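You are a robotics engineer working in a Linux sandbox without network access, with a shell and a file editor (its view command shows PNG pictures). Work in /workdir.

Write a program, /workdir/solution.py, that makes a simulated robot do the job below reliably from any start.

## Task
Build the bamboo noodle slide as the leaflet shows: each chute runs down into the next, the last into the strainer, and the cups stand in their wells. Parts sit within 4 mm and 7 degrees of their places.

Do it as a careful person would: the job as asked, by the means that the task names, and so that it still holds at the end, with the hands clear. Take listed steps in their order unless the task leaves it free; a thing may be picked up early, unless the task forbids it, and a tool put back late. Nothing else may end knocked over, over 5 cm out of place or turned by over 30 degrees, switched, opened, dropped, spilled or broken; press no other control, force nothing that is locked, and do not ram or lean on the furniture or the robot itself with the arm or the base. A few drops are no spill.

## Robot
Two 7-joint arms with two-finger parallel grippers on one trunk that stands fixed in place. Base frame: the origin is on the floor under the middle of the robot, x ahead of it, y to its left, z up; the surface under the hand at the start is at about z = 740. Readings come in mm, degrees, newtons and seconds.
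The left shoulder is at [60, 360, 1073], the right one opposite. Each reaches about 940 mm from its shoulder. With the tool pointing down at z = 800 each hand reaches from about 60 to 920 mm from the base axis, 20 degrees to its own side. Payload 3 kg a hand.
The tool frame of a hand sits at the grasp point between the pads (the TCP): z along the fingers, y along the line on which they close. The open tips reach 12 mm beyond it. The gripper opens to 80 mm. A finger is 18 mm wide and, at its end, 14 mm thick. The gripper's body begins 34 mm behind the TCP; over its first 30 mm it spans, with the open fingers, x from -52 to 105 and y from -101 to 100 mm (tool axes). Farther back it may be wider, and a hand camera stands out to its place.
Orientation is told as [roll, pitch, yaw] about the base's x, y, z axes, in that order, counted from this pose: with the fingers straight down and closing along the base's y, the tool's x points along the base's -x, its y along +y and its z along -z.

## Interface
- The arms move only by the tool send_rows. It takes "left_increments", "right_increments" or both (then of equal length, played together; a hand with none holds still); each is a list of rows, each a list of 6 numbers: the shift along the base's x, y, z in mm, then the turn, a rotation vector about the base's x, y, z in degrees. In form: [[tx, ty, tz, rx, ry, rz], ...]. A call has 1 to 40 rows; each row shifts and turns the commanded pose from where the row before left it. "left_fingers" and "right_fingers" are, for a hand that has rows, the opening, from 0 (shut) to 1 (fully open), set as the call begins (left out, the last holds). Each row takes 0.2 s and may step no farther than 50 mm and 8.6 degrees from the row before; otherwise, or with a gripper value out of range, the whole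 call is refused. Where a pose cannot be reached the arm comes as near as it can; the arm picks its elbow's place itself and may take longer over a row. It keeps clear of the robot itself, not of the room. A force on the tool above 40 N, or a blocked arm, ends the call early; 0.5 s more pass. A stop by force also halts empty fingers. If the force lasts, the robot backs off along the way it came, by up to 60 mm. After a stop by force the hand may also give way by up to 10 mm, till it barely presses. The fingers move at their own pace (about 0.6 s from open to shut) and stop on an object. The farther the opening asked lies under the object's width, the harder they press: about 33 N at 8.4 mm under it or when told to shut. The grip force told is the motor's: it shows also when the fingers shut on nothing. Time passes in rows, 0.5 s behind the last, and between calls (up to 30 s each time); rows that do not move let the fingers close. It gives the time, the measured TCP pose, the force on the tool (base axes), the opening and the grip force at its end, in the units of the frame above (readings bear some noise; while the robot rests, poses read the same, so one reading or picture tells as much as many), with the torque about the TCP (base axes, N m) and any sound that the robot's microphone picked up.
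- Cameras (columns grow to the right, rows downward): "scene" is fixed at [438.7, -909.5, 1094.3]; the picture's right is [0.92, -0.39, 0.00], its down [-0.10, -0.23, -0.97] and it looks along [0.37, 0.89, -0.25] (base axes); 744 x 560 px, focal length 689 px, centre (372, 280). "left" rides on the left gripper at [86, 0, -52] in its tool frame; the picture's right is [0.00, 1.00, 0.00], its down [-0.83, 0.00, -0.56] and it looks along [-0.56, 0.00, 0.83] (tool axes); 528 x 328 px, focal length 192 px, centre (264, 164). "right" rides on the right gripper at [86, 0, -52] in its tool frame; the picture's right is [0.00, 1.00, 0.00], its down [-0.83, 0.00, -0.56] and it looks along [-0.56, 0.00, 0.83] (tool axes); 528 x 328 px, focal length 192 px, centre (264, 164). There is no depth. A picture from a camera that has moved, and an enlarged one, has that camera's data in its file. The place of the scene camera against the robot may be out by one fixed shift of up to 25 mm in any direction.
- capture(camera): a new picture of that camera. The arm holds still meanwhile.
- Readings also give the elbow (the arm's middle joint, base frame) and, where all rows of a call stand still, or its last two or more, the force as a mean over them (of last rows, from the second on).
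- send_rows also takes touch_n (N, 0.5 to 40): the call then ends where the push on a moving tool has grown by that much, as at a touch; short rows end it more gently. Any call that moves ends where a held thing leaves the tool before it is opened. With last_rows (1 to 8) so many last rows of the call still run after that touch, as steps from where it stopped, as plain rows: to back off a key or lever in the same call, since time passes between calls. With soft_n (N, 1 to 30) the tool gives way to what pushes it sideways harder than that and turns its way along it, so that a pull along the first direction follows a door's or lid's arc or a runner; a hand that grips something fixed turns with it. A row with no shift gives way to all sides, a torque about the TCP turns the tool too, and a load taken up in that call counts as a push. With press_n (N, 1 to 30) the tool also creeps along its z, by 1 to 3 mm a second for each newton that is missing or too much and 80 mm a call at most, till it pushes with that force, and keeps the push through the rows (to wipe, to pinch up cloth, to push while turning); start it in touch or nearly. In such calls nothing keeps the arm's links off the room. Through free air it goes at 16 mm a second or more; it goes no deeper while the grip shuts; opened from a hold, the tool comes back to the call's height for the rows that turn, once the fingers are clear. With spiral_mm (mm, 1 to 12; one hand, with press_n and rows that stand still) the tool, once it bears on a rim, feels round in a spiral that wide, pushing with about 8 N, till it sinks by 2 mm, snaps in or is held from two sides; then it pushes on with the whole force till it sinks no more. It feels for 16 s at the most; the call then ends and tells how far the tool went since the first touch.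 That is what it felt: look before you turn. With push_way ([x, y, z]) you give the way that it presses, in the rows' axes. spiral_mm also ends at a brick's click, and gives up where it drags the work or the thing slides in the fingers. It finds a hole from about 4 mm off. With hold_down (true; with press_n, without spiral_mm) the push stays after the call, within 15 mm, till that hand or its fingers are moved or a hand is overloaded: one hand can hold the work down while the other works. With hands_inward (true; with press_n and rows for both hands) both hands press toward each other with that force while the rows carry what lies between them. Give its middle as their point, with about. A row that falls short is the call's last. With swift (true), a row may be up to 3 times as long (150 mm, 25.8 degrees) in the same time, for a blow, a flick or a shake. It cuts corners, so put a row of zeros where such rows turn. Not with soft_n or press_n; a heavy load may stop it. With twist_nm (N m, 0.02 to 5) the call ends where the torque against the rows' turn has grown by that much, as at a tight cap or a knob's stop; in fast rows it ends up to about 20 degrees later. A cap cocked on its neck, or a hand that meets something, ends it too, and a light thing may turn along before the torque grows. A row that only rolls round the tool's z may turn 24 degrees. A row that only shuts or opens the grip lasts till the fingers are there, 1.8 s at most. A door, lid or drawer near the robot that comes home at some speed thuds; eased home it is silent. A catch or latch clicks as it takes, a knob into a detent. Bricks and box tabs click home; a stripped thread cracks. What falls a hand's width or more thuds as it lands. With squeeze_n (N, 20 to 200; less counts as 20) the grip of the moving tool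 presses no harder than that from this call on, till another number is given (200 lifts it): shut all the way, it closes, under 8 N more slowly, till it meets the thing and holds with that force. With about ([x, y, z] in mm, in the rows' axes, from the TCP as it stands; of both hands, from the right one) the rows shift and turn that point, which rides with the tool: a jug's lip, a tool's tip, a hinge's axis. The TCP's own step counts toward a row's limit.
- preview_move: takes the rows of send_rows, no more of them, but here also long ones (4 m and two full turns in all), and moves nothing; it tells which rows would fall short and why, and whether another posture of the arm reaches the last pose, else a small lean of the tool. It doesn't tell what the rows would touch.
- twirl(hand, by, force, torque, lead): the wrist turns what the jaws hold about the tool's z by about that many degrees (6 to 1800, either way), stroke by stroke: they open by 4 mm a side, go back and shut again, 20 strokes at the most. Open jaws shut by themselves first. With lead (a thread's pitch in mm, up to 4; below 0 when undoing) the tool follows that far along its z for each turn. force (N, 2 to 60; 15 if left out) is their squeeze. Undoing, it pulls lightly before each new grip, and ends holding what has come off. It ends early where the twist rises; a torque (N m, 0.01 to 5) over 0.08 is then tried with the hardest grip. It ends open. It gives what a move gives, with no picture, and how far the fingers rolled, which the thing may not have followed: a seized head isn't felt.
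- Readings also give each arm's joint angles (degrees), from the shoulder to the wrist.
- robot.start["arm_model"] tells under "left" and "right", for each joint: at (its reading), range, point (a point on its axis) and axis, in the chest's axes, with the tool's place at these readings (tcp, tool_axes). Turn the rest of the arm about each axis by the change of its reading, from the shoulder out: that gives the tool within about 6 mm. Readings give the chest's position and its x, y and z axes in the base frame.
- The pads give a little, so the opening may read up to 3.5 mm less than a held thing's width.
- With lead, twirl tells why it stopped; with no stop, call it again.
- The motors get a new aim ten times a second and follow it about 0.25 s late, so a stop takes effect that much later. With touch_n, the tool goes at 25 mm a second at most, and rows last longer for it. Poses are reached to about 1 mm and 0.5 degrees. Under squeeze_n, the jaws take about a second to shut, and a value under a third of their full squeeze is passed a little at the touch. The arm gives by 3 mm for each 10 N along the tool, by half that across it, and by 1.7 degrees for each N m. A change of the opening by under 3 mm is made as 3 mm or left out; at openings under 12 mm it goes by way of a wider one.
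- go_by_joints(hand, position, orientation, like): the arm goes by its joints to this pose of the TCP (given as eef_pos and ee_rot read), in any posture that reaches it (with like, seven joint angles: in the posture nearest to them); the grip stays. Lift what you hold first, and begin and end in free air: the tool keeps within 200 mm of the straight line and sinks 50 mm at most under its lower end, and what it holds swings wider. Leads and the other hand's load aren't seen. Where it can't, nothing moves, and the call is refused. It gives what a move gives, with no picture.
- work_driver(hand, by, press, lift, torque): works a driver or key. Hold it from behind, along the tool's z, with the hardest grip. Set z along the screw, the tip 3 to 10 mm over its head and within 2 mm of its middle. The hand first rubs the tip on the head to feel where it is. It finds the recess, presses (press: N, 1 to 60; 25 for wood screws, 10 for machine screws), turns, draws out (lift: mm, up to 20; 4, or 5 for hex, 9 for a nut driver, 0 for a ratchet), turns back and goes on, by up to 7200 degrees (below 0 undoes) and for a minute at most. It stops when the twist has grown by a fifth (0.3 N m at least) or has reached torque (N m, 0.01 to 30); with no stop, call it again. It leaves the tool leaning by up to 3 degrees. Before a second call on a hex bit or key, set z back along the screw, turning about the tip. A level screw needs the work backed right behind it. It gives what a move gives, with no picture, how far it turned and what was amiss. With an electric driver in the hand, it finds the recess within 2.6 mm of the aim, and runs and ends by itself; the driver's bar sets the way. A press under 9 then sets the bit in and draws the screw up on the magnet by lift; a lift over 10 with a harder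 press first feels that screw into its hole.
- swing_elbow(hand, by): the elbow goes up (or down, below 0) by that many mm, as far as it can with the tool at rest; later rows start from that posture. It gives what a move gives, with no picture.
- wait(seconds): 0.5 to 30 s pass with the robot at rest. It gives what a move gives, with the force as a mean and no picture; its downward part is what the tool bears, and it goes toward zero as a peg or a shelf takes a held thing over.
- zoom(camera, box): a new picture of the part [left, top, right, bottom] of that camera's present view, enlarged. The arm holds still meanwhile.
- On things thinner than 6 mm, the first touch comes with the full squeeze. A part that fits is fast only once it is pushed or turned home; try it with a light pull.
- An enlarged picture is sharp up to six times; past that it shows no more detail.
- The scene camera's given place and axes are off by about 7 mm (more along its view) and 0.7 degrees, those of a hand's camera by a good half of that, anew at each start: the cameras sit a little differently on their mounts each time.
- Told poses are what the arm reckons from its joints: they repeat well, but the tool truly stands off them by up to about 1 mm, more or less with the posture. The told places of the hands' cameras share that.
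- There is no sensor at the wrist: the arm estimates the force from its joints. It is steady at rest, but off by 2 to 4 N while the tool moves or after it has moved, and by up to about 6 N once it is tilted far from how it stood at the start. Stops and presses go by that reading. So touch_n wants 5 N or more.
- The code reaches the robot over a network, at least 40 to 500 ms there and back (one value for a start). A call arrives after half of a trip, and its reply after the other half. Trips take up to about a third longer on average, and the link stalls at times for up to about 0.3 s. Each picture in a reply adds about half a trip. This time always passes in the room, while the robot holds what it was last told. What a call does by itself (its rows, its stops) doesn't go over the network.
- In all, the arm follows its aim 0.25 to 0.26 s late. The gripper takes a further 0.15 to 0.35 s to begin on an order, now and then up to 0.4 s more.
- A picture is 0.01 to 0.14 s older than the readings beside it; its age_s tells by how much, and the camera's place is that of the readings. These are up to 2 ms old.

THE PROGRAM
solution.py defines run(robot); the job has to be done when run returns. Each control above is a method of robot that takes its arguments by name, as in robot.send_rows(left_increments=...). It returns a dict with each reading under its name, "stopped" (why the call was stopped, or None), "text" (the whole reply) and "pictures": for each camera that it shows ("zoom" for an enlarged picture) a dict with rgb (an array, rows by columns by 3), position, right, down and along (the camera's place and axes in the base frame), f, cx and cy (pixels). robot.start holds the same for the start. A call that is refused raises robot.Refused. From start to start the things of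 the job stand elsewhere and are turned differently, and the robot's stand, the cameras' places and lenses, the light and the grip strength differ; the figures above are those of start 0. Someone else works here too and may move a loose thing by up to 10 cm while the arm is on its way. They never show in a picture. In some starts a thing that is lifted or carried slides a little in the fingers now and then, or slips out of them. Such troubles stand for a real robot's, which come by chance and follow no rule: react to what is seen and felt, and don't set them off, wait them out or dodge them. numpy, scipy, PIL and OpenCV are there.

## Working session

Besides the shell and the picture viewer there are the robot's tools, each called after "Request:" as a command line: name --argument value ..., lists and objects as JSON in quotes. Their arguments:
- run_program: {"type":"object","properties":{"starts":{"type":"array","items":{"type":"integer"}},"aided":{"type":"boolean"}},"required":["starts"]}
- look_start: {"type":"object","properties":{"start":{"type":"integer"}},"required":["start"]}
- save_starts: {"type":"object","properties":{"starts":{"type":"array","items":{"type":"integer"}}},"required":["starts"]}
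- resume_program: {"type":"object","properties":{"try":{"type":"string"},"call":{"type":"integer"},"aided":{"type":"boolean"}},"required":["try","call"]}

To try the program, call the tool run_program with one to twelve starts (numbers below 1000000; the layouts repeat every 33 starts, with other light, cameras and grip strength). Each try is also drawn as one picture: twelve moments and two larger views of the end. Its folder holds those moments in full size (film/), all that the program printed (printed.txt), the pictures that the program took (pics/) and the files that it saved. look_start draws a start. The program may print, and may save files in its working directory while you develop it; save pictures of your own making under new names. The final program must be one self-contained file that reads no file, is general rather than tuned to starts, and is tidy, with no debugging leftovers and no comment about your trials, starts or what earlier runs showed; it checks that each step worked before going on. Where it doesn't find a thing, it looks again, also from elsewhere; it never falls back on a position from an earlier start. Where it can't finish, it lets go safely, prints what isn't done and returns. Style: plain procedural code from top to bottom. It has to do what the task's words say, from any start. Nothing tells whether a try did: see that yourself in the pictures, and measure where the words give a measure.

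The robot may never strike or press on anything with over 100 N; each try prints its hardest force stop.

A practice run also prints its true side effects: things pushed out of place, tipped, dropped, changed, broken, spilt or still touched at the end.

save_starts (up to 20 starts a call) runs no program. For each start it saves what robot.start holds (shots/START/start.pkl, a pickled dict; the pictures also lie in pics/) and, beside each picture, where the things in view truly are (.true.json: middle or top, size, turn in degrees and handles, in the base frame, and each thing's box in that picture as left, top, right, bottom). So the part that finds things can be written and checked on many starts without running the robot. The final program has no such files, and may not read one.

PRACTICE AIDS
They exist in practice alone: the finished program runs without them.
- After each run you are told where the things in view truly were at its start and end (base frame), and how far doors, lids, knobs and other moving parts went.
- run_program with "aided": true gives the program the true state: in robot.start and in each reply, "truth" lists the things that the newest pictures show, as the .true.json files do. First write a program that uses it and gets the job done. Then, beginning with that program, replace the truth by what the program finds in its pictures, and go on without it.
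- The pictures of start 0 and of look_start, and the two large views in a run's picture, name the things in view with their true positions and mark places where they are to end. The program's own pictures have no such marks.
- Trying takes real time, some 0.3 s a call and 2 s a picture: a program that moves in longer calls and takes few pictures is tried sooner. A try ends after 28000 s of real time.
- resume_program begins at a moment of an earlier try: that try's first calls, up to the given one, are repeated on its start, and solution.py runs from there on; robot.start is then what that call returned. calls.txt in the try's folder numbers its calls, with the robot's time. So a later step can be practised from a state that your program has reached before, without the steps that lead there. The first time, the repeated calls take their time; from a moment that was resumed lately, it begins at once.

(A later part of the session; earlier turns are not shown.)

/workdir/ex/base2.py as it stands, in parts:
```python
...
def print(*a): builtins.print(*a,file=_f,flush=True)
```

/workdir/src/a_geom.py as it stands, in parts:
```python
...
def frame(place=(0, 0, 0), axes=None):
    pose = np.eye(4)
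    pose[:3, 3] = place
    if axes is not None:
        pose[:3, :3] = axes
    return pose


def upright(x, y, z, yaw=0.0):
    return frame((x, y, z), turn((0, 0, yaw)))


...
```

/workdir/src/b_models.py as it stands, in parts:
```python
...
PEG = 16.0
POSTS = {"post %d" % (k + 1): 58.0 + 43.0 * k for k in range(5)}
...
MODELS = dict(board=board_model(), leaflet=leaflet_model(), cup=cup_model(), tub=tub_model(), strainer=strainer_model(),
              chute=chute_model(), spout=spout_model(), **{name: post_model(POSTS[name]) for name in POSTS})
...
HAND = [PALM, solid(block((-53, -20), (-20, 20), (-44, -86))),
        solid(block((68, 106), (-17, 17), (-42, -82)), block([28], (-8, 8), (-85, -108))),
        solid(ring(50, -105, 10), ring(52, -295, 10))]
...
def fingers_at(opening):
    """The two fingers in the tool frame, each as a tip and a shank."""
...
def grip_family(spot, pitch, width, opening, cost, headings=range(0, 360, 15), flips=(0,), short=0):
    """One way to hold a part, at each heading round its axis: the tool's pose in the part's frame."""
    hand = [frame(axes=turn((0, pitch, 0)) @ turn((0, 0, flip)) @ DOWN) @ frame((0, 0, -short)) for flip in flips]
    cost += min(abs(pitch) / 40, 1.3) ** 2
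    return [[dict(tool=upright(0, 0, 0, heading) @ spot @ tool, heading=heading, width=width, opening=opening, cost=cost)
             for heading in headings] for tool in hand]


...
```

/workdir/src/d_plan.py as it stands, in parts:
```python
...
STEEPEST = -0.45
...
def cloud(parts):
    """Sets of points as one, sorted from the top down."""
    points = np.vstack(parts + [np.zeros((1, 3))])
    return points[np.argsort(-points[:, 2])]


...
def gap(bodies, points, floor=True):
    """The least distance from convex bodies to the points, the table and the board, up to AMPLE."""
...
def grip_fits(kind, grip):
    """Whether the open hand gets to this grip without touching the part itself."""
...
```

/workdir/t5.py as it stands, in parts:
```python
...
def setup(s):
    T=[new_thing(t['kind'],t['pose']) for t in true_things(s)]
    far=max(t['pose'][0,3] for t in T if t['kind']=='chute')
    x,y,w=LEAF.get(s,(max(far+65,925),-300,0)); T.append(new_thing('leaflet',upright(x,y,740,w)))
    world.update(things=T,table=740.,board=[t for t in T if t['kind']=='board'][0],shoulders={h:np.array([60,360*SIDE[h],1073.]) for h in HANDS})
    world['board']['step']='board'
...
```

Request:
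run_program --starts '[33,34,37,41,45,46,47,48]' --aided true

```text
start 33: the program ran to its end; ended at 862 s after 514 calls; force stops 0; side effects: none; picture: runs/016_start33/film.png
truly, at the start (base frame, mm): noodle slide board middle [754.0, -25.0, 759.0], turned -91.0 degrees; shortest bamboo post middle [783.0, 271.0, 769.0], turned -129.0 degrees; short bamboo post middle [873.0, 291.0, 790.0], turned -63.0 degrees; medium bamboo post middle [823.0, 208.0, 812.0], turned -98.0 degrees; tall bamboo post middle [759.0, 371.0, 833.0], turned -52.0 degrees; tallest bamboo post middle [938.0, 209.0, 855.0], turned -72.0 degrees; bamboo chute middle [591.0, -306.0, 765.0], turned -74.0 degrees; bamboo chute middle [677.0, -309.0, 765.0], turned 85.0 degrees; bamboo chute middle [768.0, -337.0, 765.0], turned -91.0 degrees; bamboo chute middle [887.0, -327.0, 765.0], turned 88.0 degrees; bamboo water spout middle [593.0, -137.0, 773.0], turned -108.0 degrees; wooden tub middle [604.0, 257.0, 762.0], turned -86.0 degrees; red strainer middle [664.0, 415.0, 765.0], turned -91.0 degrees; dipping cup middle [604.0, 148.0, 764.0], turned -95.0 degrees; dipping cup middle [591.0, 70.0, 764.0], turned -92.0 degrees; dipping cup middle [599.0, -4.0, 764.0], turned -93.0 degrees
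truly, at the end (base frame, mm): noodle slide board middle [754.0, -25.0, 759.0], turned -91.0 degrees; shortest bamboo post middle [697.0, -123.0, 791.0], turned 180.0 degrees; short bamboo post middle [769.0, -169.0, 812.0], turned -91.0 degrees; medium bamboo post middle [817.0, -93.0, 834.0], turned 179.0 degrees; tall bamboo post middle [819.0, 27.0, 855.0], turned -91.0 degrees; tallest bamboo post middle [820.0, 127.0, 877.0], turned -91.0 degrees; bamboo chute middle [817.0, -92.0, 915.0], turned -91.0 degrees; bamboo chute middle [697.0, -124.0, 829.0], turned 90.0 degrees; bamboo chute middle [770.0, -169.0, 872.0], turned 179.0 degrees; bamboo chute middle [819.0, 28.0, 958.0], turned -91.0 degrees; bamboo water spout middle [820.0, 113.0, 1009.0], turned -91.0 degrees; wooden tub middle [712.0, -29.0, 776.0], turned -85.0 degrees; red strainer middle [712.0, -29.0, 791.0], turned -91.0 degrees; dipping cup middle [695.0, 128.0, 778.0], turned -111.0 degrees; dipping cup middle [695.0, 59.0, 778.0], turned -93.0 degrees; dipping cup middle [755.0, 93.0, 778.0], turned -93.0 degrees
The noodle slide is built.

start 34: the program ran to its end; ended at 1915 s after 1022 calls; force stops 0; side effects: none; picture: runs/016_start34/film.png
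truly, at the start (base frame, mm): noodle slide board middle [794.0, -16.0, 759.0], turned -91.0 degrees; shortest bamboo post middle [720.0, 252.0, 769.0], turned -85.0 degrees; short bamboo post middle [760.0, 313.0, 790.0], turned -129.0 degrees; medium bamboo post middle [828.0, 227.0, 812.0], turned -85.0 degrees; tall bamboo post middle [851.0, 369.0, 833.0], turned -64.0 degrees; tallest bamboo post middle [865.0, 292.0, 855.0], turned -78.0 degrees; bamboo chute middle [605.0, -284.0, 765.0], turned -92.0 degrees; bamboo chute middle [692.0, -307.0, 765.0], turned 92.0 degrees; bamboo chute middle [766.0, -353.0, 765.0], turned -90.0 degrees; bamboo chute middle [860.0, -329.0, 765.0], turned 85.0 degrees; bamboo water spout middle [615.0, -143.0, 773.0], turned -101.0 degrees; wooden tub middle [625.0, 250.0, 762.0], turned -88.0 degrees; red strainer middle [704.0, 451.0, 765.0], turned -118.0 degrees; dipping cup middle [635.0, 131.0, 764.0], turned -108.0 degrees; dipping cup middle [584.0, 43.0, 764.0], turned -74.0 degrees; dipping cup middle [602.0, -44.0, 764.0], turned -78.0 degrees
truly, at the end (base frame, mm): noodle slide board middle [794.0, -16.0, 759.0], turned -91.0 degrees; shortest bamboo post middle [655.0, 19.0, 757.0], turned 162.0 degrees; short bamboo post middle [808.0, -160.0, 812.0], turned -91.0 degrees; medium bamboo post middle [857.0, -84.0, 834.0], turned 179.0 degrees; tall bamboo post middle [858.0, 36.0, 855.0], turned -1.0 degrees; tallest bamboo post middle [860.0, 136.0, 877.0], turned -90.0 degrees; bamboo chute middle [809.0, -160.0, 872.0], turned 179.0 degrees; bamboo chute middle [857.0, -83.0, 915.0], turned -91.0 degrees; bamboo chute middle [858.0, 37.0, 958.0], turned -91.0 degrees; bamboo chute middle [860.0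, -329.0, 765.0], turned 85.0 degrees; bamboo water spout middle [859.0, 122.0, 1009.0], turned -90.0 degrees; wooden tub middle [752.0, -19.0, 776.0], turned -106.0 degrees; red strainer middle [751.0, -19.0, 791.0], turned -119.0 degrees; dipping cup middle [795.0, 102.0, 778.0], turned -114.0 degrees; dipping cup middle [736.0, 68.0, 778.0], turned -75.0 degrees; dipping cup middle [735.0, 136.0, 778.0], turned -112.0 degrees
Not done: post 1, chute 1

start 37: the program ran to its end; ended at 782 s after 443 calls; force stops 0; side effects: none; picture: runs/016_start37/film.png
truly, at the start (base frame, mm): noodle slide board middle [751.0, -23.0, 759.0], turned -88.0 degrees; shortest bamboo post middle [727.0, 285.0, 769.0], turned -101.0 degrees; short bamboo post middle [843.0, 315.0, 790.0], turned -83.0 degrees; medium bamboo post middle [835.0, 224.0, 812.0], turned -75.0 degrees; tall bamboo post middle [784.0, 379.0, 833.0], turned -120.0 degrees; tallest bamboo post middle [959.0, 220.0, 855.0], turned -69.0 degrees; bamboo chute middle [605.0, -338.0, 765.0], turned -85.0 degrees; bamboo chute middle [689.0, -339.0, 765.0], turned 90.0 degrees; bamboo chute middle [772.0, -330.0, 765.0], turned -91.0 degrees; bamboo chute middle [838.0, -320.0, 765.0], turned 94.0 degrees; bamboo water spout middle [597.0, -139.0, 773.0], turned -95.0 degrees; wooden tub middle [622.0, 260.0, 762.0], turned -90.0 degrees; red strainer middle [670.0, 389.0, 765.0], turned -95.0 degrees; dipping cup middle [580.0, 161.0, 764.0], turned -102.0 degrees; dipping cup middle [583.0, 36.0, 764.0], turned -76.0 degrees; dipping cup middle [589.0, -44.0, 764.0], turned -84.0 degrees
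truly, at the end (base frame, mm): noodle slide board middle [751.0, -23.0, 759.0], turned -88.0 degrees; shortest bamboo post middle [698.0, -124.0, 791.0], turned -178.0 degrees; short bamboo post middle [772.0, -166.0, 812.0], turned -88.0 degrees; medium bamboo post middle [817.0, -87.0, 834.0], turned -88.0 degrees; tall bamboo post middle [812.0, 33.0, 855.0], turned -177.0 degrees; tallest bamboo post middle [808.0, 133.0, 877.0], turned -88.0 degrees; bamboo chute middle [774.0, -165.0, 872.0], turned -178.0 degrees; bamboo chute middle [698.0, -125.0, 829.0], turned 92.0 degrees; bamboo chute middle [817.0, -86.0, 915.0], turned -88.0 degrees; bamboo chute middle [812.0, 34.0, 958.0], turned -88.0 degrees; bamboo water spout middle [808.0, 119.0, 1009.0], turned -88.0 degrees; wooden tub middle [709.0, -29.0, 776.0], turned -87.0 degrees; red strainer middle [708.0, -28.0, 791.0], turned -93.0 degrees; dipping cup middle [746.0, 95.0, 778.0], turned -100.0 degrees; dipping cup middle [687.0, 58.0, 778.0], turned -74.0 degrees; dipping cup middle [684.0, 127.0, 778.0], turned -97.0 degrees
The noodle slide is built.

start 41: the program ran to its end; ended at 1193 s after 658 calls; force stops 0; side effects: none; picture: runs/016_start41/film.png
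truly, at the start (base frame, mm): noodle slide board middle [808.0, -4.0, 759.0], turned -95.0 degrees; shortest bamboo post middle [740.0, 233.0, 769.0], turned -95.0 degrees; short bamboo post middle [750.0, 291.0, 790.0], turned -105.0 degrees; medium bamboo post middle [832.0, 248.0, 812.0], turned -115.0 degrees; tall bamboo post middle [794.0, 366.0, 833.0], turned -81.0 degrees; tallest bamboo post middle [897.0, 275.0, 855.0], turned -94.0 degrees; bamboo chute middle [584.0, -297.0, 765.0], turned -90.0 degrees; bamboo chute middle [662.0, -344.0, 765.0], turned 90.0 degrees; bamboo chute middle [759.0, -343.0, 765.0], turned -90.0 degrees; bamboo chute middle [840.0, -318.0, 765.0], turned 96.0 degrees; bamboo water spout middle [594.0, -140.0, 773.0], turned -82.0 degrees; wooden tub middle [623.0, 232.0, 762.0], turned -88.0 degrees; red strainer middle [693.0, 408.0, 765.0], turned -102.0 degrees; dipping cup middle [616.0, 126.0, 764.0], turned -91.0 degrees; dipping cup middle [602.0, 38.0, 764.0], turned -93.0 degrees; dipping cup middle [624.0, -40.0, 764.0], turned -94.0 degrees
truly, at the end (base frame, mm): noodle slide board middle [808.0, -4.0, 759.0], turned -95.0 degrees; shortest bamboo post middle [744.0, -98.0, 791.0], turned -5.0 degrees; short bamboo post middle [812.0, -148.0, 812.0], turned 86.0 degrees; medium bamboo post middle [866.0, -76.0, 834.0], turned -4.0 degrees; tall bamboo post middle [876.0, 44.0, 855.0], turned -95.0 degrees; tallest bamboo post middle [885.0, 143.0, 877.0], turned -95.0 degrees; bamboo chute middle [814.0, -148.0, 872.0], turned 176.0 degrees; bamboo chute middle [744.0, -99.0, 829.0], turned 85.0 degrees; bamboo chute middle [866.0, -75.0, 915.0], turned -95.0 degrees; bamboo chute middle [876.0, 45.0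, 958.0], turned -95.0 degrees; bamboo water spout middle [883.0, 129.0, 1009.0], turned -95.0 degrees; wooden tub middle [766.0, -4.0, 776.0], turned -92.0 degrees; red strainer middle [765.0, -4.0, 791.0], turned -107.0 degrees; dipping cup middle [818.0, 114.0, 778.0], turned -101.0 degrees; dipping cup middle [756.0, 84.0, 778.0], turned -97.0 degrees; dipping cup middle [760.0, 153.0, 778.0], turned -54.0 degrees
The noodle slide is built.

start 45: the program crashed; ended at 2405 s after 902 calls; force stops 0; side effects: none; picture: runs/016_start45/film.png
truly, at the start (base frame, mm): noodle slide board middle [769.0, -11.0, 759.0], turned -91.0 degrees; shortest bamboo post middle [810.0, 229.0, 769.0], turned -77.0 degrees; short bamboo post middle [730.0, 346.0, 790.0], turned -87.0 degrees; medium bamboo post middle [892.0, 222.0, 812.0], turned -76.0 degrees; tall bamboo post middle [756.0, 403.0, 833.0], turned -90.0 degrees; tallest bamboo post middle [837.0, 293.0, 855.0], turned -93.0 degrees; bamboo chute middle [601.0, -340.0, 765.0], turned -99.0 degrees; bamboo chute middle [682.0, -344.0, 765.0], turned 91.0 degrees; bamboo chute middle [760.0, -332.0, 765.0], turned -90.0 degrees; bamboo chute middle [825.0, -338.0, 765.0], turned 91.0 degrees; bamboo water spout middle [587.0, -120.0, 773.0], turned -94.0 degrees; wooden tub middle [636.0, 251.0, 762.0], turned -88.0 degrees; red strainer middle [627.0, 394.0, 765.0], turned -96.0 degrees; dipping cup middle [604.0, 147.0, 764.0], turned -85.0 degrees; dipping cup middle [615.0, 70.0, 764.0], turned -86.0 degrees; dipping cup middle [604.0, -27.0, 764.0], turned -106.0 degrees
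truly, at the end (base frame, mm): noodle slide board middle [769.0, -11.0, 759.0], turned -91.0 degrees; shortest bamboo post middle [600.0, -1.0, 757.0], turned 135.0 degrees; short bamboo post middle [614.0, 148.0, 757.0], turned -35.0 degrees; medium bamboo post middle [979.0, 64.0, 757.0], turned -91.0 degrees; tall bamboo post middle [834.0, 41.0, 855.0], turned -91.0 degrees; tallest bamboo post middle [837.0, 293.0, 855.0], turned -93.0 degrees; bamboo chute middle [641.0, -244.0, 765.0], turned -180.0 degrees; bamboo chute middle [614.0, 210.0, 765.0], turned 60.0 degrees; bamboo chute middle [643.0, 350.0, 765.0], turned -175.0 degrees; bamboo chute middle [825.0, -338.0, 765.0], turned 91.0 degrees; bamboo water spout middle [587.0, -120.0, 773.0], turned -94.0 degrees; wooden tub middle [727.0, -13.0, 776.0], turned -89.0 degrees; red strainer middle [727.0, -13.0, 791.0], turned -101.0 degrees; dipping cup middle [772.0, 108.0, 778.0], turned -86.0 degrees; dipping cup middle [712.0, 74.0, 778.0], turned -89.0 degrees; dipping cup middle [713.0, 144.0, 778.0], turned -108.0 degrees
Traceback (most recent call last):
  File "solution.py", line 2009, in run
    try: _run(_Robot(robot))
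         ~~~~^^^^^^^^^^^^^^^
  File "solution.py", line 1912, in run
    build(may_skip)
    ~~~~~^^^^^^^^^^
  File "solution.py", line 1868, in build
    move = None if world["board"]["lost"] else next_move(may_skip)
                                               ~~~~~~~~~^^^^^^^^^^
  File "solution.py", line 1946, in w
    after(r, *a, **k)
    ~~~~~^^^^^^^^^^^^
  File "solution.py", line 1998, in _after_next
    if world['reading']['time'] > 2400: raise RuntimeError('sim time cap')
                                        ^^^^^^^^^^^^^^^^^^^^^^^^^^^^^^^^^^
RuntimeError: sim time cap

start 46: the program ran to its end; ended at 1131 s after 683 calls; force stops 0; side effects: none; picture: runs/016_start46/film.png
truly, at the start (base frame, mm): noodle slide board middle [759.0, -17.0, 759.0], turned -85.0 degrees; shortest bamboo post middle [743.0, 219.0, 769.0], turned -91.0 degrees; short bamboo post middle [768.0, 314.0, 790.0], turned -105.0 degrees; medium bamboo post middle [816.0, 238.0, 812.0], turned -77.0 degrees; tall bamboo post middle [786.0, 370.0, 833.0], turned -89.0 degrees; tallest bamboo post middle [871.0, 225.0, 855.0], turned -94.0 degrees; bamboo chute middle [588.0, -291.0, 765.0], turned -94.0 degrees; bamboo chute middle [671.0, -346.0, 765.0], turned 89.0 degrees; bamboo chute middle [769.0, -343.0, 765.0], turned -93.0 degrees; bamboo chute middle [869.0, -327.0, 765.0], turned 85.0 degrees; bamboo water spout middle [596.0, -149.0, 773.0], turned -98.0 degrees; wooden tub middle [616.0, 264.0, 762.0], turned -82.0 degrees; red strainer middle [658.0, 437.0, 765.0], turned -110.0 degrees; dipping cup middle [587.0, 129.0, 764.0], turned -106.0 degrees; dipping cup middle [585.0, 50.0, 764.0], turned -94.0 degrees; dipping cup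 middle [586.0, -43.0, 764.0], turned -85.0 degrees
truly, at the end (base frame, mm): noodle slide board middle [759.0, -17.0, 759.0], turned -85.0 degrees; shortest bamboo post middle [712.0, -121.0, 791.0], turned -175.0 degrees; short bamboo post middle [788.0, -160.0, 812.0], turned -85.0 degrees; medium bamboo post middle [829.0, -78.0, 834.0], turned -85.0 degrees; tall bamboo post middle [818.0, 41.0, 855.0], turned -84.0 degrees; tallest bamboo post middle [809.0, 141.0, 877.0], turned -86.0 degrees; bamboo chute middle [789.0, -159.0, 872.0], turned -175.0 degrees; bamboo chute middle [713.0, -122.0, 829.0], turned 95.0 degrees; bamboo chute middle [829.0, -77.0, 915.0], turned -85.0 degrees; bamboo chute middle [818.0, 43.0, 958.0], turned -85.0 degrees; bamboo water spout middle [810.0, 127.0, 1009.0], turned -85.0 degrees; wooden tub middle [718.0, -26.0, 776.0], turned -63.0 degrees; red strainer middle [718.0, -25.0, 791.0], turned -105.0 degrees; dipping cup middle [692.0, 60.0, 778.0], turned -100.0 degrees; dipping cup middle [685.0, 129.0, 778.0], turned -103.0 degrees; dipping cup middle [748.0, 100.0, 778.0], turned -80.0 degrees
The noodle slide is built.

start 47: the program ran to its end; ended at 1514 s after 878 calls; force stops 0; side effects: somen post0 on the floor; picture: runs/016_start47/film.png
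truly, at the start (base frame, mm): noodle slide board middle [786.0, -25.0, 759.0], turned -88.0 degrees; shortest bamboo post middle [721.0, 284.0, 769.0], turned -102.0 degrees; short bamboo post middle [796.0, 307.0, 790.0], turned -110.0 degrees; medium bamboo post middle [782.0, 213.0, 812.0], turned -84.0 degrees; tall bamboo post middle [743.0, 377.0, 833.0], turned -58.0 degrees; tallest bamboo post middle [866.0, 280.0, 855.0], turned -56.0 degrees; bamboo chute middle [607.0, -298.0, 765.0], turned -96.0 degrees; bamboo chute middle [690.0, -325.0, 765.0], turned 93.0 degrees; bamboo chute middle [761.0, -344.0, 765.0], turned -85.0 degrees; bamboo chute middle [845.0, -346.0, 765.0], turned 92.0 degrees; bamboo water spout middle [612.0, -163.0, 773.0], turned -90.0 degrees; wooden tub middle [605.0, 258.0, 762.0], turned -94.0 degrees; red strainer middle [636.0, 391.0, 765.0], turned -94.0 degrees; dipping cup middle [602.0, 153.0, 764.0], turned -69.0 degrees; dipping cup middle [587.0, 71.0, 764.0], turned -90.0 degrees; dipping cup middle [601.0, -59.0, 764.0], turned -90.0 degrees
truly, at the end (base frame, mm): noodle slide board middle [786.0, -25.0, 759.0], turned -88.0 degrees; short bamboo post middle [806.0, -168.0, 812.0], turned -88.0 degrees; medium bamboo post middle [851.0, -90.0, 834.0], turned -89.0 degrees; tall bamboo post middle [848.0, 30.0, 855.0], turned -88.0 degrees; tallest bamboo post middle [845.0, 130.0, 877.0], turned -88.0 degrees; bamboo chute middle [807.0, -168.0, 872.0], turned -178.0 degrees; bamboo chute middle [848.0, 32.0, 958.0], turned -88.0 degrees; bamboo chute middle [851.0, -88.0, 915.0], turned -89.0 degrees; bamboo chute middle [845.0, -346.0, 765.0], turned 92.0 degrees; bamboo water spout middle [846.0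, 116.0, 1009.0], turned -88.0 degrees; wooden tub middle [744.0, -30.0, 776.0], turned -93.0 degrees; red strainer middle [744.0, -29.0, 791.0], turned -94.0 degrees; dipping cup middle [783.0, 93.0, 778.0], turned -68.0 degrees; dipping cup middle [724.0, 57.0, 778.0], turned -88.0 degrees; dipping cup middle [721.0, 126.0, 778.0], turned -119.0 degrees; brass drip valve middle [604.0, 719.0, 788.0], turned -90.0 degrees
Not done: post 1, chute 1

start 48: the program ran to its end; ended at 971 s after 574 calls; force stops 0; side effects: none; picture: runs/016_start48/film.png
truly, at the start (base frame, mm): noodle slide board middle [781.0, -16.0, 759.0], turned -98.0 degrees; shortest bamboo post middle [749.0, 225.0, 769.0], turned -100.0 degrees; short bamboo post middle [740.0, 296.0, 790.0], turned -91.0 degrees; medium bamboo post middle [829.0, 234.0, 812.0], turned -69.0 degrees; tall bamboo post middle [760.0, 404.0, 833.0], turned -112.0 degrees; tallest bamboo post middle [829.0, 322.0, 855.0], turned -112.0 degrees; bamboo chute middle [589.0, -311.0, 765.0], turned -97.0 degrees; bamboo chute middle [666.0, -325.0, 765.0], turned 83.0 degrees; bamboo chute middle [754.0, -340.0, 765.0], turned -82.0 degrees; bamboo chute middle [886.0, -322.0, 765.0], turned 115.0 degrees; bamboo water spout middle [605.0, -175.0, 773.0], turned -83.0 degrees; wooden tub middle [607.0, 268.0, 762.0], turned -87.0 degrees; red strainer middle [655.0, 415.0, 765.0], turned -67.0 degrees; dipping cup middle [580.0, 132.0, 764.0], turned -88.0 degrees; dipping cup middle [577.0, 37.0, 764.0], turned -83.0 degrees; dipping cup middle [600.0, -52.0, 764.0], turned -104.0 degrees
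truly, at the end (base frame, mm): noodle slide board middle [781.0, -16.0, 759.0], turned -98.0 degrees; shortest bamboo post middle [711.0, -106.0, 791.0], turned -98.0 degrees; short bamboo post middle [776.0, -161.0, 812.0], turned -98.0 degrees; medium bamboo post middle [834.0, -91.0, 834.0], turned -98.0 degrees; tall bamboo post middle [851.0, 28.0, 855.0], turned -98.0 degrees; tallest bamboo post middle [865.0, 127.0, 877.0], turned 172.0 degrees; bamboo chute middle [835.0, -90.0, 915.0], turned -98.0 degrees; bamboo chute middle [852.0, 29.0, 958.0], turned -98.0 degrees; bamboo chute middle [711.0, -107.0, 829.0], turned 82.0 degrees; bamboo chute middle [777.0, -161.0, 872.0], turned 172.0 degrees; bamboo water spout middle [863.0, 113.0, 1009.0], turned -98.0 degrees; wooden tub middle [738.0, -15.0, 776.0], turned -71.0 degrees; red strainer middle [737.0, -13.0, 791.0], turned -60.0 degrees; dipping cup middle [742.0, 143.0, 778.0], turned -81.0 degrees; dipping cup middle [797.0, 100.0, 778.0], turned -90.0 degrees; dipping cup middle [733.0, 74.0, 778.0], turned -98.0 degrees
The noodle slide is built.
```

```bash
cd /workdir; for s in 34 45 47; do echo == $s; ./py story.py 016_start$s | cut -c1-230; done
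```

```text
== 34
49 l tub; 104 l strainer; 139 l cup 1; 168 l cup 2 DROP[634 132 32 ] take! search ex; 213 l cup 2; 246 l cup 3; 274 l post 1 w33 c1 (719,252,740)>(620,-35,739) DROP[647 203 26 ] search ex; 334 l post 1 w33 c10 (632,221,757~)>(640,
== 45
49 l tub; 103 l strainer; 134 l cup 1; 161 l cup 2; 188 l cup 3; 215 l post 1 w33 c1 (808,229,740)>(620,35,739); 260 r post 1 DROP[620 34 33 ] take! search ex; 343 l post 1 w33 c10 (618,39,757~)>(579,-20,756~); 371 l post 1 w33 c9
== 47
48 l tub; 103 l strainer approach!; 113 l strainer; 143 l cup 1; 172 l cup 2; 201 l cup 3; 230 l post 1 w33 c1 (722,284,740)>(640,0,740); 273 r post 1 DROP[639 -27 48 ] search ex* NOMOVE; 406 inspect search ex* NOMOVE; 510 inspect
```

```bash
cd /workdir && for s in 34 45 47; do echo == $s; ./py story.py 016_start$s ; done
```

```text
== 34
49 l tub; 104 l strainer; 139 l cup 1; 168 l cup 2 DROP[634 132 32 ] take! search ex; 213 l cup 2; 246 l cup 3; 274 l post 1 w33 c1 (719,252,740)>(620,-35,739) DROP[647 203 26 ] search ex; 334 l post 1 w33 c10 (632,221,757~)>(640,-14,756~); 394 l post 1 w33 c9 (643,-17,757~)>(640,-14,756~) search ex; 480 l post 1 w33 c9 (633,-8,759~)>(640,-14,757~); 538 l post 1 w33 c9 (640,-13,757~)>(640,-14,756~) search ex; 624 l post 1 w33 c9 (636,-10,758~)>(640,-14,757~); 682 l post 1 w33 c9 (639,-14,757~)>(640,-14,756~) approach! search ex; 751 SWEEP search ex NOMOVE; 802 inspect; 813 l strainer w15 c0 (751,-18,766)>(640,245,739) DROP[752 -20 82 ] search; 849 l strainer w15 c0 (752,-20,765)>(640,245,739); 880 l tub w4 c0 (750,-18,754)>(640,385,739) DROP[703 92 88 ] search ex*; 993 r tub w4 c0 (699,93,781~)>(640,-455,739); 1036 r tub; 1103 l strainer NOMOVE; 1131 inspect NOMOVE; 1138 inspect; 1138 l post 2 w33 c0 (758,312,740)>(600,-35,739) DROP[759 312 32 ] take!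 search ex; 1200 l post 2 w33 c0 (756,312,741)>(600,-35,739); 1246 l post 2 w33 c0 (599,-34,741)>(640,245,739); 1282 r post 2; 1321 l post 3; 1351 l post 4 DROP[795 291 71 ] search ex; 1410 l post 4 w33 c16 (831,305,756~)>(640,81,756~); 1458 l post 4 w33 c6 (638,81,757~)>(600,-35,739); 1501 l post 4 w33 c0 (599,-35,740)>(640,245,739); 1531 l post 4; 1561 l post 5; 1601 r chute 2; 1628 r chute 3; 1664 r chute 4; 1706 l spout DROP[624 -93 42 ] search ex; 1757 l spout w51 c3 (592,-126,766~)>(620,-105,739); 1800 l spout w51 c0 (619,-105,740)>(620,-140,739); 1838 l spout w51 c1 (620,-140,740)>(640,-70,739); 1875 l spout NOMOVE; 1909 inspect;  1915  END real 2583 cpu 681
== 45
49 l tub; 103 l strainer; 134 l cup 1; 161 l cup 2; 188 l cup 3; 215 l post 1 w33 c1 (808,229,740)>(620,35,739); 260 r post 1 DROP[620 34 33 ] take! search ex; 343 l post 1 w33 c10 (618,39,757~)>(579,-20,756~); 371 l post 1 w33 c9 (579,-19,757~)>(579,-20,756~) search ex; 463 l post 1 w33 c9 (584,-27,757~)>(579,-20,756~); 519 l post 1 w33 c10 (579,-21,757~)>(579,-20,757~); 570 l post 1 w33 c10 (579,-21,757~)>(579,-20,757~) NOMOVE; 621 inspect NOMOVE; 657 inspect NOMOVE; 657 inspect; 657 l post 2; 784 l post 3 DROP[884 48 58 ] search ex; 871 l post 4; 932 l post 5 maplost approach! search ex; 991 l post 5 maplost approach! search ex; 1052 l post 5 maplost approach! search ex; 1114 l post 5 maplost approach! search ex; 1175 l post 5 maplost approach! search ex; 1236 l post 5 maplost approach! search ex; 1297 l post 5 maplost approach! search ex; 1359 l post 5 maplost approach! search ex; 1419 l post 5 maplost approach! search ex; 1481 l post 5 maplost approach! search ex; 1541 l post 5 maplost approach! search ex; 1602 l post 5 maplost approach! search ex*; 1709 r chute 2; 1766 r chute w43 c4 (682,-343,740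)>(620,210,739); 1828 r chute 4 DROP[ 770 -139 217 ] search ex*; 1942 r chute w43 c1 (782,-155,846)>(640,-245,739); 2002 r post 2 w33 c1 (781,-154,762)>(620,70,739); 2065 r strainer w15 c1 (728,-14,766)>(640,-350,739); 2164 l chute w4 c11 (831,-25,778~)>(640,350,739); 2229 r strainer; 2258 r post 2 DROP[630 57 66 ] search ex maplost; 2332 r post 2 w33 c18 (585,106,758~)>(584,-314,756~) take!; 2370 r post 2 w33 c20 (585,106,757~)>(640,-435,756~) take!;   File "solution.py", line 2009, in run;     try: _run(_Robot(robot));          ~~~~^^^^^^^^^^^^^^^;   File "solution.py", line 1912, in run;     build(may_skip);     ~~~~~^^^^^^^^^^;   File "solution.py", line 1868, in build;     move = None if world["board"]["lost"] else next_move(may_skip);                                                ~~~~~~~~~^^^^^^^^^^;   File "solution.py", line 1946, in w;     after(r, *a, **k);     ~~~~~^^^^^^^^^^^^;   File "solution.py", line 1998, in _after_next;     if world['reading']['time'] > 2400: raise RuntimeError('sim time cap');                                         ^^^^^^^^^^^^^^^^^^^^^^^^^^^^^^^^^^; RuntimeError: sim time cap; 
== 47
48 l tub; 103 l strainer approach!; 113 l strainer; 143 l cup 1; 172 l cup 2; 201 l cup 3; 230 l post 1 w33 c1 (722,284,740)>(640,0,740); 273 r post 1 DROP[639 -27 48 ] search ex* NOMOVE; 406 inspect search ex* NOMOVE; 510 inspect search ex* NOMOVE; 595 inspect search ex*; 685 l post 5 w33 c0 (866,280,740)>(640,35,740); 719 l post 2 w33 c0 (796,307,740)>(620,140,740); 757 r post 2; 802 l post 3 w33 c0 (782,213,741)>(600,105,740) DROP[745 214 31 ] search ex*; 941 r post 3; 980 l post 4; 1013 l post 5; 1048 r chute 2; 1074 r chute 3 DROP[ 538 -293 32 ] search ex*; 1272 r chute 3; 1302 r chute 4; 1344 l spout DROP[654 -82 85 ] search ex*; 1474 l spout NOMOVE;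 1506 inspect;  1513  END real 1802 cpu 217
```

```bash
cd /workdir && cat > /tmp/p1.py <<'E'
from t5 import *
setup(0)
pts=cloud([])
for kind in ('post 1','post 2'):
  M=MODELS[kind]; h=POSTS[kind]
  lie=upright(650,-400,740,0)@M['rests'][0]; st=upright(650,-400,740,0)
  R=[]
  for pitch in range(-64,65,2):
    for short in (0,4,7):
      for dz in (5,8,12):
        for fam in grip_family(frame((0,0,h-PEG-dz)),pitch,33.4,45,0,(0,180),(0,),short=short):
          for g in fam:
            ts=[p@g['tool'] for p in (lie,st)]
            if max(t[2,2] for t in ts)<STEEPEST and grip_fits(kind,g):
              c=[gap([(t,b) for b in fingers_at(45)+HAND],pts) for t in ts]
              R.append((round(min(c),1),pitch,short,dz,g['heading'],np.round(c,1),[round(np.degrees(np.arccos(-t[2,2]))) for t in ts]))
  print(kind)
  for r in sorted(R,key=lambda r:-r[0])[:14]: print('  ',r)
E
./py /tmp/p1.py; git -C /workdir status 2>/dev/null | head -1; grep -n "for pitch in" keep/src_v*/b_models.py
```

```text
post 1
   (np.float64(8.4), 62, 7, 5, 180, array([ 8.4, 14.1]), [28, 62])
   (np.float64(8.4), 62, 7, 8, 180, array([ 8.4, 11.1]), [28, 62])
   (np.float64(7.1), 62, 7, 12, 180, array([8.4, 7.1]), [28, 62])
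   (np.float64(6.6), -38, 7, 5, 0, array([ 6.6, 10.4]), [52, 38])
   (np.float64(6.6), -38, 7, 8, 0, array([6.6, 7.4]), [52, 38])
   (np.float64(6.4), -40, 7, 5, 0, array([6.9, 6.4]), [50, 40])
   (np.float64(6.4), 60, 7, 5, 180, array([ 6.4, 16.6]), [30, 60])
   (np.float64(6.4), 60, 7, 8, 180, array([ 6.4, 13.6]), [30, 60])
   (np.float64(6.4), 60, 7, 12, 180, array([6.4, 9.6]), [30, 60])
   (np.float64(5.7), 62, 4, 5, 180, array([ 5.7, 12.7]), [28, 62])
   (np.float64(5.7), 62, 4, 8, 180, array([5.7, 9.7]), [28, 62])
   (np.float64(5.7), 62, 4, 12, 180, array([5.7, 5.7]), [28, 62])
   (np.float64(4.8), -38, 4, 5, 0, array([4.8, 8. ]), [52, 38])
   (np.float64(4.8), -38, 4, 8, 0, array([4.8, 5. ]), [52, 38])
post 2
   (np.float64(8.4), -62, 7, 5, 0, array([8.4, 9.4]), [28, 62])
   (np.float64(8.4), 62, 7, 5, 180, array([ 8.4, 30. ]), [28, 62])
   (np.float64(8.4), 62, 7, 8, 180, array([ 8.4, 30. ]), [28, 62])
   (np.float64(8.4), 62, 7, 12, 180, array([ 8.4, 30. ]), [28, 62])
   (np.float64(8.2), -60, 7, 5, 0, array([ 8.2, 12.7]), [30, 60])
   (np.float64(8.2), -60, 7, 8, 0, array([8.2, 9.7]), [30, 60])
   (np.float64(8.0), -58, 7, 5, 0, array([ 8. , 16.1]), [32, 58])
   (np.float64(8.0), -58, 7, 8, 0, array([ 8. , 13.1]), [32, 58])
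   (np.float64(8.0), -58, 7, 12, 0, array([8. , 9.1]), [32, 58])
   (np.float64(7.8), -56, 7, 5, 0, array([ 7.8, 19.5]), [34, 56])
   (np.float64(7.8), -56, 7, 8, 0, array([ 7.8, 16.5]), [34, 56])
   (np.float64(7.8), -56, 7, 12, 0, array([ 7.8, 12.5]), [34, 56])
   (np.float64(7.7), -54, 7, 5, 0, array([ 7.7, 23. ]), [36, 54])
   (np.float64(7.7), -54, 7, 8, 0, array([ 7.7, 20. ]), [36, 54])
keep/src_v1/b_models.py:171:    for pitch in leans:
keep/src_v2/b_models.py:170:    for pitch in leans:
keep/src_v3/b_models.py:195:    for pitch in (0, 12, -12, 24, -24, 34, -34, 44, -44, 52, -52):
keep/src_v3/b_models.py:214:    for pitch in (sign * angle for angle in (66, 90, 112, 128, 138) for sign in (1, -1)):
keep/src_v4/b_models.py:195:    for pitch in (0, 12, -12, 24, -24, 34, -34, 44, -44, 52, -52):
keep/src_v4/b_models.py:214:    for pitch in (sign * angle for angle in (66, 90, 112, 128, 138) for sign in (1, -1)):
keep/src_v5/b_models.py:199:    for pitch in (0, 12, -12, 24, -24, 34, -34, 44, -44, 52, -52):
keep/src_v5/b_models.py:218:    for pitch in (sign * angle for angle in (66, 90, 112, 128, 138) for sign in (1, -1)):
keep/src_v6/b_models.py:199:    for pitch in (0, 12, -12, 24, -24, 34, -34, 44, -44, 52, -52):
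keep/src_v6/b_models.py:218:    for pitch in (sign * angle for angle in (66, 90, 112, 128, 138) for sign in (1, -1)):
keep/src_v6/b_models.py:225:    for pitch in (78, 90, 102, 114, 126, 138, 156, 180):
```

```bash
cd /workdir && awk '$1>=925 && $1<=1060' runs/016_start45/out.txt | cut -c1-330 | head -70
```

```text
  925     look091 #381 left [834.   40.2 943.    0.  -24.2 -31.6] [192, 573] o 33.1 q [ 66. -41.  44.   7.]
  925     look092 #382 right [ 658.9 -509.5 1077.5   -0.2  -24.7   80.3] [1152] o 80.0 q [ 100.   11.   69. -101.]
  925    held True slip(tool) [-0.1 -0.3 -0.4 -0.4  0.1 -0.4] pose (834.3,40.2,784.4|y-1.0 l0.2) board (768.7,-10.8,739.8|y-91.1 l0.1) sup (0.84, 122)
  926       #384 STOP stopped in row 13 (left hand): the force on the tool changed by as much as was asked; the commanded pose now lies on the row's line, as far along as t [832.8, 41.0, 920.7] F [0.2, 0.2, 1.1] o 33.1
  930    felt False off at point [-0.2  0.4  4.2] track [ 0.1  0.7  0.   0.1 -0.3 -0.4]
  932   look093 #388 left [816.6  50.  962.3   0.2 -24.2 -32.1] [192, 301] o 45.1 q [ 74. -40.  42.   8.]
  932   check_seat post 4 True [-0.2 -0.3  0.5 -0.1 -0.1  0.2] (0.82, 168)
  932  cpu next_move 50
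  932  carry_out <left post 5 w33 lean23 hd195 step=post 5 cost0.4 at (836.5,292.7,740.4|y-3.4 l0.1) goal (835.5,141.3,761.9|y-1.1 l0.0)>
  969     look094 #391 left [ 816.8  290.4 1074.8   -0.3   23.9 -168.5] [192, 1152] o 45.1 q [  85.  -55.   57. -135.]
  969     fit_loose <post 5 (836.2,292.9,740.6|y-2.6 l0.1)>
  971     travel True left [ 818.   289.   983.6    0.    24.1 -167.6] err [-2.   1.1  1.1  0.2  0.3 -0.4] [-35.4, 47.1, 54.7, 89.0, -61.3, 49.1, -128.7]
  971     look095 #394 left [ 816.   290.1  984.7   -0.3   23.8 -168. ] [192, 697] o 45.1 q [  89.  -61.   49. -129.]
  971     fit_loose <post 5 (836.2,292.9,740.3|y-2.4 l0.1)>
  971     check_map lost [('<post 3 (1055.3,62.2,740.5|y178.7 l79.5)>', (0.24, 84))]
  971       not borne out <post 3 (831.2,-79.1,762.5|y-91.1 l0.0)> (0.5, 12)
  971      suspects [ 586. 1086.   43.  543.] False
  971     identified <board (768.4,-10.6,739.7|y-91.2 l0.1)> <post 1 (579.1,-20.4,757.4|y-135.7 l90.4)> <post 3 (1055.3,62.2,740.5|y178.7 l79.5)>LOST <post 5 (836.2,292.9,740.3|y-2.4 l0.1)> <chute (600.8,-341.9,740.1|y-99.2 l0.0)> <chute (759.4,-333.4,740.1|y-89.7 l0.0)> <chute (682.1,-343.2,740.0|y91.6 l0.0)> <chute (825.1,-336
  971    approach FAILED
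  971   take FAILED
  971  search left
  976   look096 #398 left [ 748.3  201.1 1071.1   -0.1   29.8 -180.1] [192] o 80.0 q [ 104.  -60.   44. -130.]
  981   look097 #400 left [ 718.1  291.4 1081.4   -3.8  -13.9  -75.5] [192] o 80.0 q [ 91. -15.  69. -61.]
  981    suspects [ 545 1100 -560  630] False
  981   identified <board (769.1,-11.5,739.7|y-91.1 l0.0)> <post 1 (579.1,-20.4,757.4|y-135.7 l90.4)> <post 3 (1055.3,62.2,740.5|y178.7 l79.5)>LOST <post 5 (836.2,292.9,740.3|y-2.4 l0.1)> <chute (600.8,-341.9,740.1|y-99.2 l0.0)> <chute (759.4,-333.4,740.1|y-89.7 l0.0)> <chute (682.1,-343.2,740.0|y91.6 l0.0)> <chute (825.1,-336.8
  986   look098 #402 left [ 589.6   91.1 1071.5   -0.2   -0.    34.6] [192] o 80.0 q [108. -10.  64.  68.]
  986    suspects [ 545 1100 -560  630] False
  986   identified <board (769.3,-11.0,739.5|y-91.2 l0.0)> <post 1 (579.1,-20.4,757.4|y-135.7 l90.4)> <post 3 (1055.3,62.2,740.5|y178.7 l79.5)>LOST <post 5 (836.2,292.9,740.3|y-2.4 l0.1)> <chute (600.8,-341.9,740.1|y-99.2 l0.0)> <chute (759.4,-333.4,740.1|y-89.7 l0.0)> <chute (682.1,-343.2,740.0|y91.6 l0.0)> <chute (825.1,-336.8
  988   look099 #404 left [ 699.2  331.  1071.1   -0.1    0.1   -0.1] [192] o 80.0 q [ 97. -17.  69.  13.]
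  988    suspects [ 545 1100 -560  630] False
  988   identified <board (769.6,-11.4,739.4|y-91.2 l0.0)> <post 1 (579.1,-20.4,757.4|y-135.7 l90.4)> <post 3 (1055.3,62.2,740.5|y178.7 l79.5)>LOST <post 5 (836.2,292.9,740.3|y-2.4 l0.1)> <chute (600.8,-341.9,740.1|y-99.2 l0.0)> <chute (759.4,-333.4,740.1|y-89.7 l0.0)> <chute (682.1,-343.2,740.0|y91.6 l0.0)> <chute (825.1,-336.8
  988   examine left [964.7  69.7 764.1]
  991    look100 #407 left [ 786.6   70.4 1008.8    0.2  -10.1   -0.3] [192, 774] o 80.0 q [ 66. -34.  66.  37.]
  991     suspects [ 835. 1095.  -60.  200.] True 0.96<post 3 (1065.5,62.4,730.5|y-143.8 l80.5)> 0.95<post 3 (1045.5,62.2,745.3|y-87.1 l78.2)> 0.93<post 3 (1028.1,61.6,759.0|y88.0 l76.2)> 0.91<post 3 (1042.4,62.1,748.1|y75.0 l77.8)> 0.90<post 3 (1055.9,63.1,737.4|y-157.5 l78.0)> 0.88<post 3 (1044.2,61.6,747.4|y98.4 l78.2)> 0.87<
  991     fit_loose <post 3 (1067.3,63.0,729.3|y179.0 l80.2)>
  991    identified <board (769.6,-11.4,739.4|y-91.2 l0.0)> <post 1 (579.1,-20.4,757.4|y-135.7 l90.4)> <post 3 (1067.3,63.0,729.3|y179.0 l80.2)> <post 5 (836.2,292.9,740.3|y-2.4 l0.1)> <chute (600.8,-341.9,740.1|y-99.2 l0.0)> <chute (759.4,-333.4,740.1|y-89.7 l0.0)> <chute (682.1,-343.2,740.0|y91.6 l0.0)> <chute (825.1,-336.8,73
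  991  cpu next_move 50
  991  carry_out <left post 5 w33 lean23 hd195 step=post 5 cost0.4 at (836.2,292.9,740.3|y-2.4 l0.1) goal (836.6,140.2,761.4|y-1.2 l0.0)>
 1029     look101 #411 left [ 817.   288.5 1074.2   -0.2   24.  -167.9] [192, 1152] o 45.0 q [  85.  -54.   56. -134.]
 1029     fit_loose <post 5 (836.2,292.8,740.5|y-2.6 l0.1)>
 1031     look102 #414 left [ 817.1  288.8  984.    -0.2   24.  -167.9] [192, 691] o 45.0 q [  89.  -62.   49. -128.]
 1031     fit_loose <post 5 (836.2,292.8,740.5|y-2.4 l0.1)>
 1031     check_map lost [('<post 3 (1067.3,63.0,729.3|y179.0 l80.2)>', (0.11, 85))]
 1031       not borne out <post 3 (831.7,-79.8,761.6|y-91.2 l0.0)> (0.42, 12)
 1031      suspects [ 586. 1086.   43.  543.] False
 1031     identified <board (768.3,-11.0,739.3|y-91.3 l0.0)> <post 1 (579.1,-20.4,757.4|y-135.7 l90.4)> <post 3 (1067.3,63.0,729.3|y179.0 l80.2)>LOST <post 5 (836.2,292.8,740.5|y-2.4 l0.1)> <chute (600.8,-341.9,740.1|y-99.2 l0.0)> <chute (759.4,-333.4,740.1|y-89.7 l0.0)> <chute (682.1,-343.2,740.0|y91.6 l0.0)> <chute (825.1,-336
 1031    approach FAILED
 1031   take FAILED
 1031  search left
 1036   look103 #418 left [ 748.4  199.6 1070.3   -0.1   29.9 -180.2] [192] o 80.0 q [ 104.  -59.   43. -131.]
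 1042   look104 #420 left [ 718.5  289.9 1080.2   -4.   -14.1  -75.5] [192] o 80.0 q [ 91. -14.  69. -61.]
 1042    suspects [ 545 1100 -560  630] False
 1042   identified <board (769.4,-11.6,739.3|y-91.0 l0.0)> <post 1 (579.1,-20.4,757.4|y-135.7 l90.4)> <post 3 (1067.3,63.0,729.3|y179.0 l80.2)>LOST <post 5 (836.2,292.8,740.5|y-2.4 l0.1)> <chute (600.8,-341.9,740.1|y-99.2 l0.0)> <chute (759.4,-333.4,740.1|y-89.7 l0.0)> <chute (682.1,-343.2,740.0|y91.6 l0.0)> <chute (825.1,-336.8
 1046   look105 #422 left [ 589.3   89.5 1069.5   -0.    -0.1   34.6] [192] o 80.0 q [108. -10.  64.  68.]
 1046    suspects [ 545 1100 -560  630] False
 1046   identified <board (769.5,-11.1,739.1|y-91.2 l0.0)> <post 1 (579.1,-20.4,757.4|y-135.7 l90.4)> <post 3 (1067.3,63.0,729.3|y179.0 l80.2)>LOST <post 5 (836.2,292.8,740.5|y-2.4 l0.1)> <chute (600.8,-341.9,740.1|y-99.2 l0.0)> <chute (759.4,-333.4,740.1|y-89.7 l0.0)> <chute (682.1,-343.2,740.0|y91.6 l0.0)> <chute (825.1,-336.8
 1049   look106 #424 left [ 699.8  329.7 1070.1    0.     0.1   -0.1] [192] o 80.0 q [ 97. -16.  68.  13.]
 1049    suspects [ 545 1100 -560  630] False
 1049   identified <board (769.6,-11.5,739.0|y-91.2 l0.0)> <post 1 (579.1,-20.4,757.4|y-135.7 l90.4)> <post 3 (1067.3,63.0,729.3|y179.0 l80.2)>LOST <post 5 (836.2,292.8,740.5|y-2.4 l0.1)> <chute (600.8,-341.9,740.1|y-99.2 l0.0)> <chute (759.4,-333.4,740.1|y-89.7 l0.0)> <chute (682.1,-343.2,740.0|y91.6 l0.0)> <chute (825.1,-336.8
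 1049   examine left [983.9  69.  762.7]
 1052    look107 #427 left [ 807.5   67.9 1006.3    0.1   -9.9   -0.2] [192, 769] o 80.0 q [ 56. -34.  70.  34.]
 1052     suspects [ 854. 1114.  -61.  199.] True 0.98<post 3 (1032.0,62.0,753.7|y43.7 l75.3)> 0.95<post 3 (1049.0,62.4,741.4|y110.6 l77.9)> 0.94<post 3 (1064.8,62.1,729.0|y154.2 l80.1)> 0.93<post 3 (1070.1,62.5,725.3|y-148.8 l80.9)> 0.90<post 3 (1030.2,62.0,755.0|y76.2 l74.6)> 0.82<post 3 (1028.4,62.0,756.4|y142.3 l72.0)> 0.81<
 1052     fit_loose <post 3 (1033.5,62.6,754.1|y178.8 l75.8)>
 1052    identified <board (769.6,-11.5,739.0|y-91.2 l0.0)> <post 1 (579.1,-20.4,757.4|y-135.7 l90.4)> <post 3 (1033.5,62.6,754.1|y178.8 l75.8)> <post 5 (836.2,292.8,740.5|y-2.4 l0.1)> <chute (600.8,-341.9,740.1|y-99.2 l0.0)> <chute (759.4,-333.4,740.1|y-89.7 l0.0)> <chute (682.1,-343.2,740.0|y91.6 l0.0)> <chute (825.1,-336.8,73
 1052  cpu next_move 48
 1052  carry_out <left post 5 w33 lean23 hd195 step=post 5 cost0.4 at (836.2,292.8,740.5|y-2.4 l0.1) goal (836.5,140.1,760.9|y-1.2 l0.0)>
```

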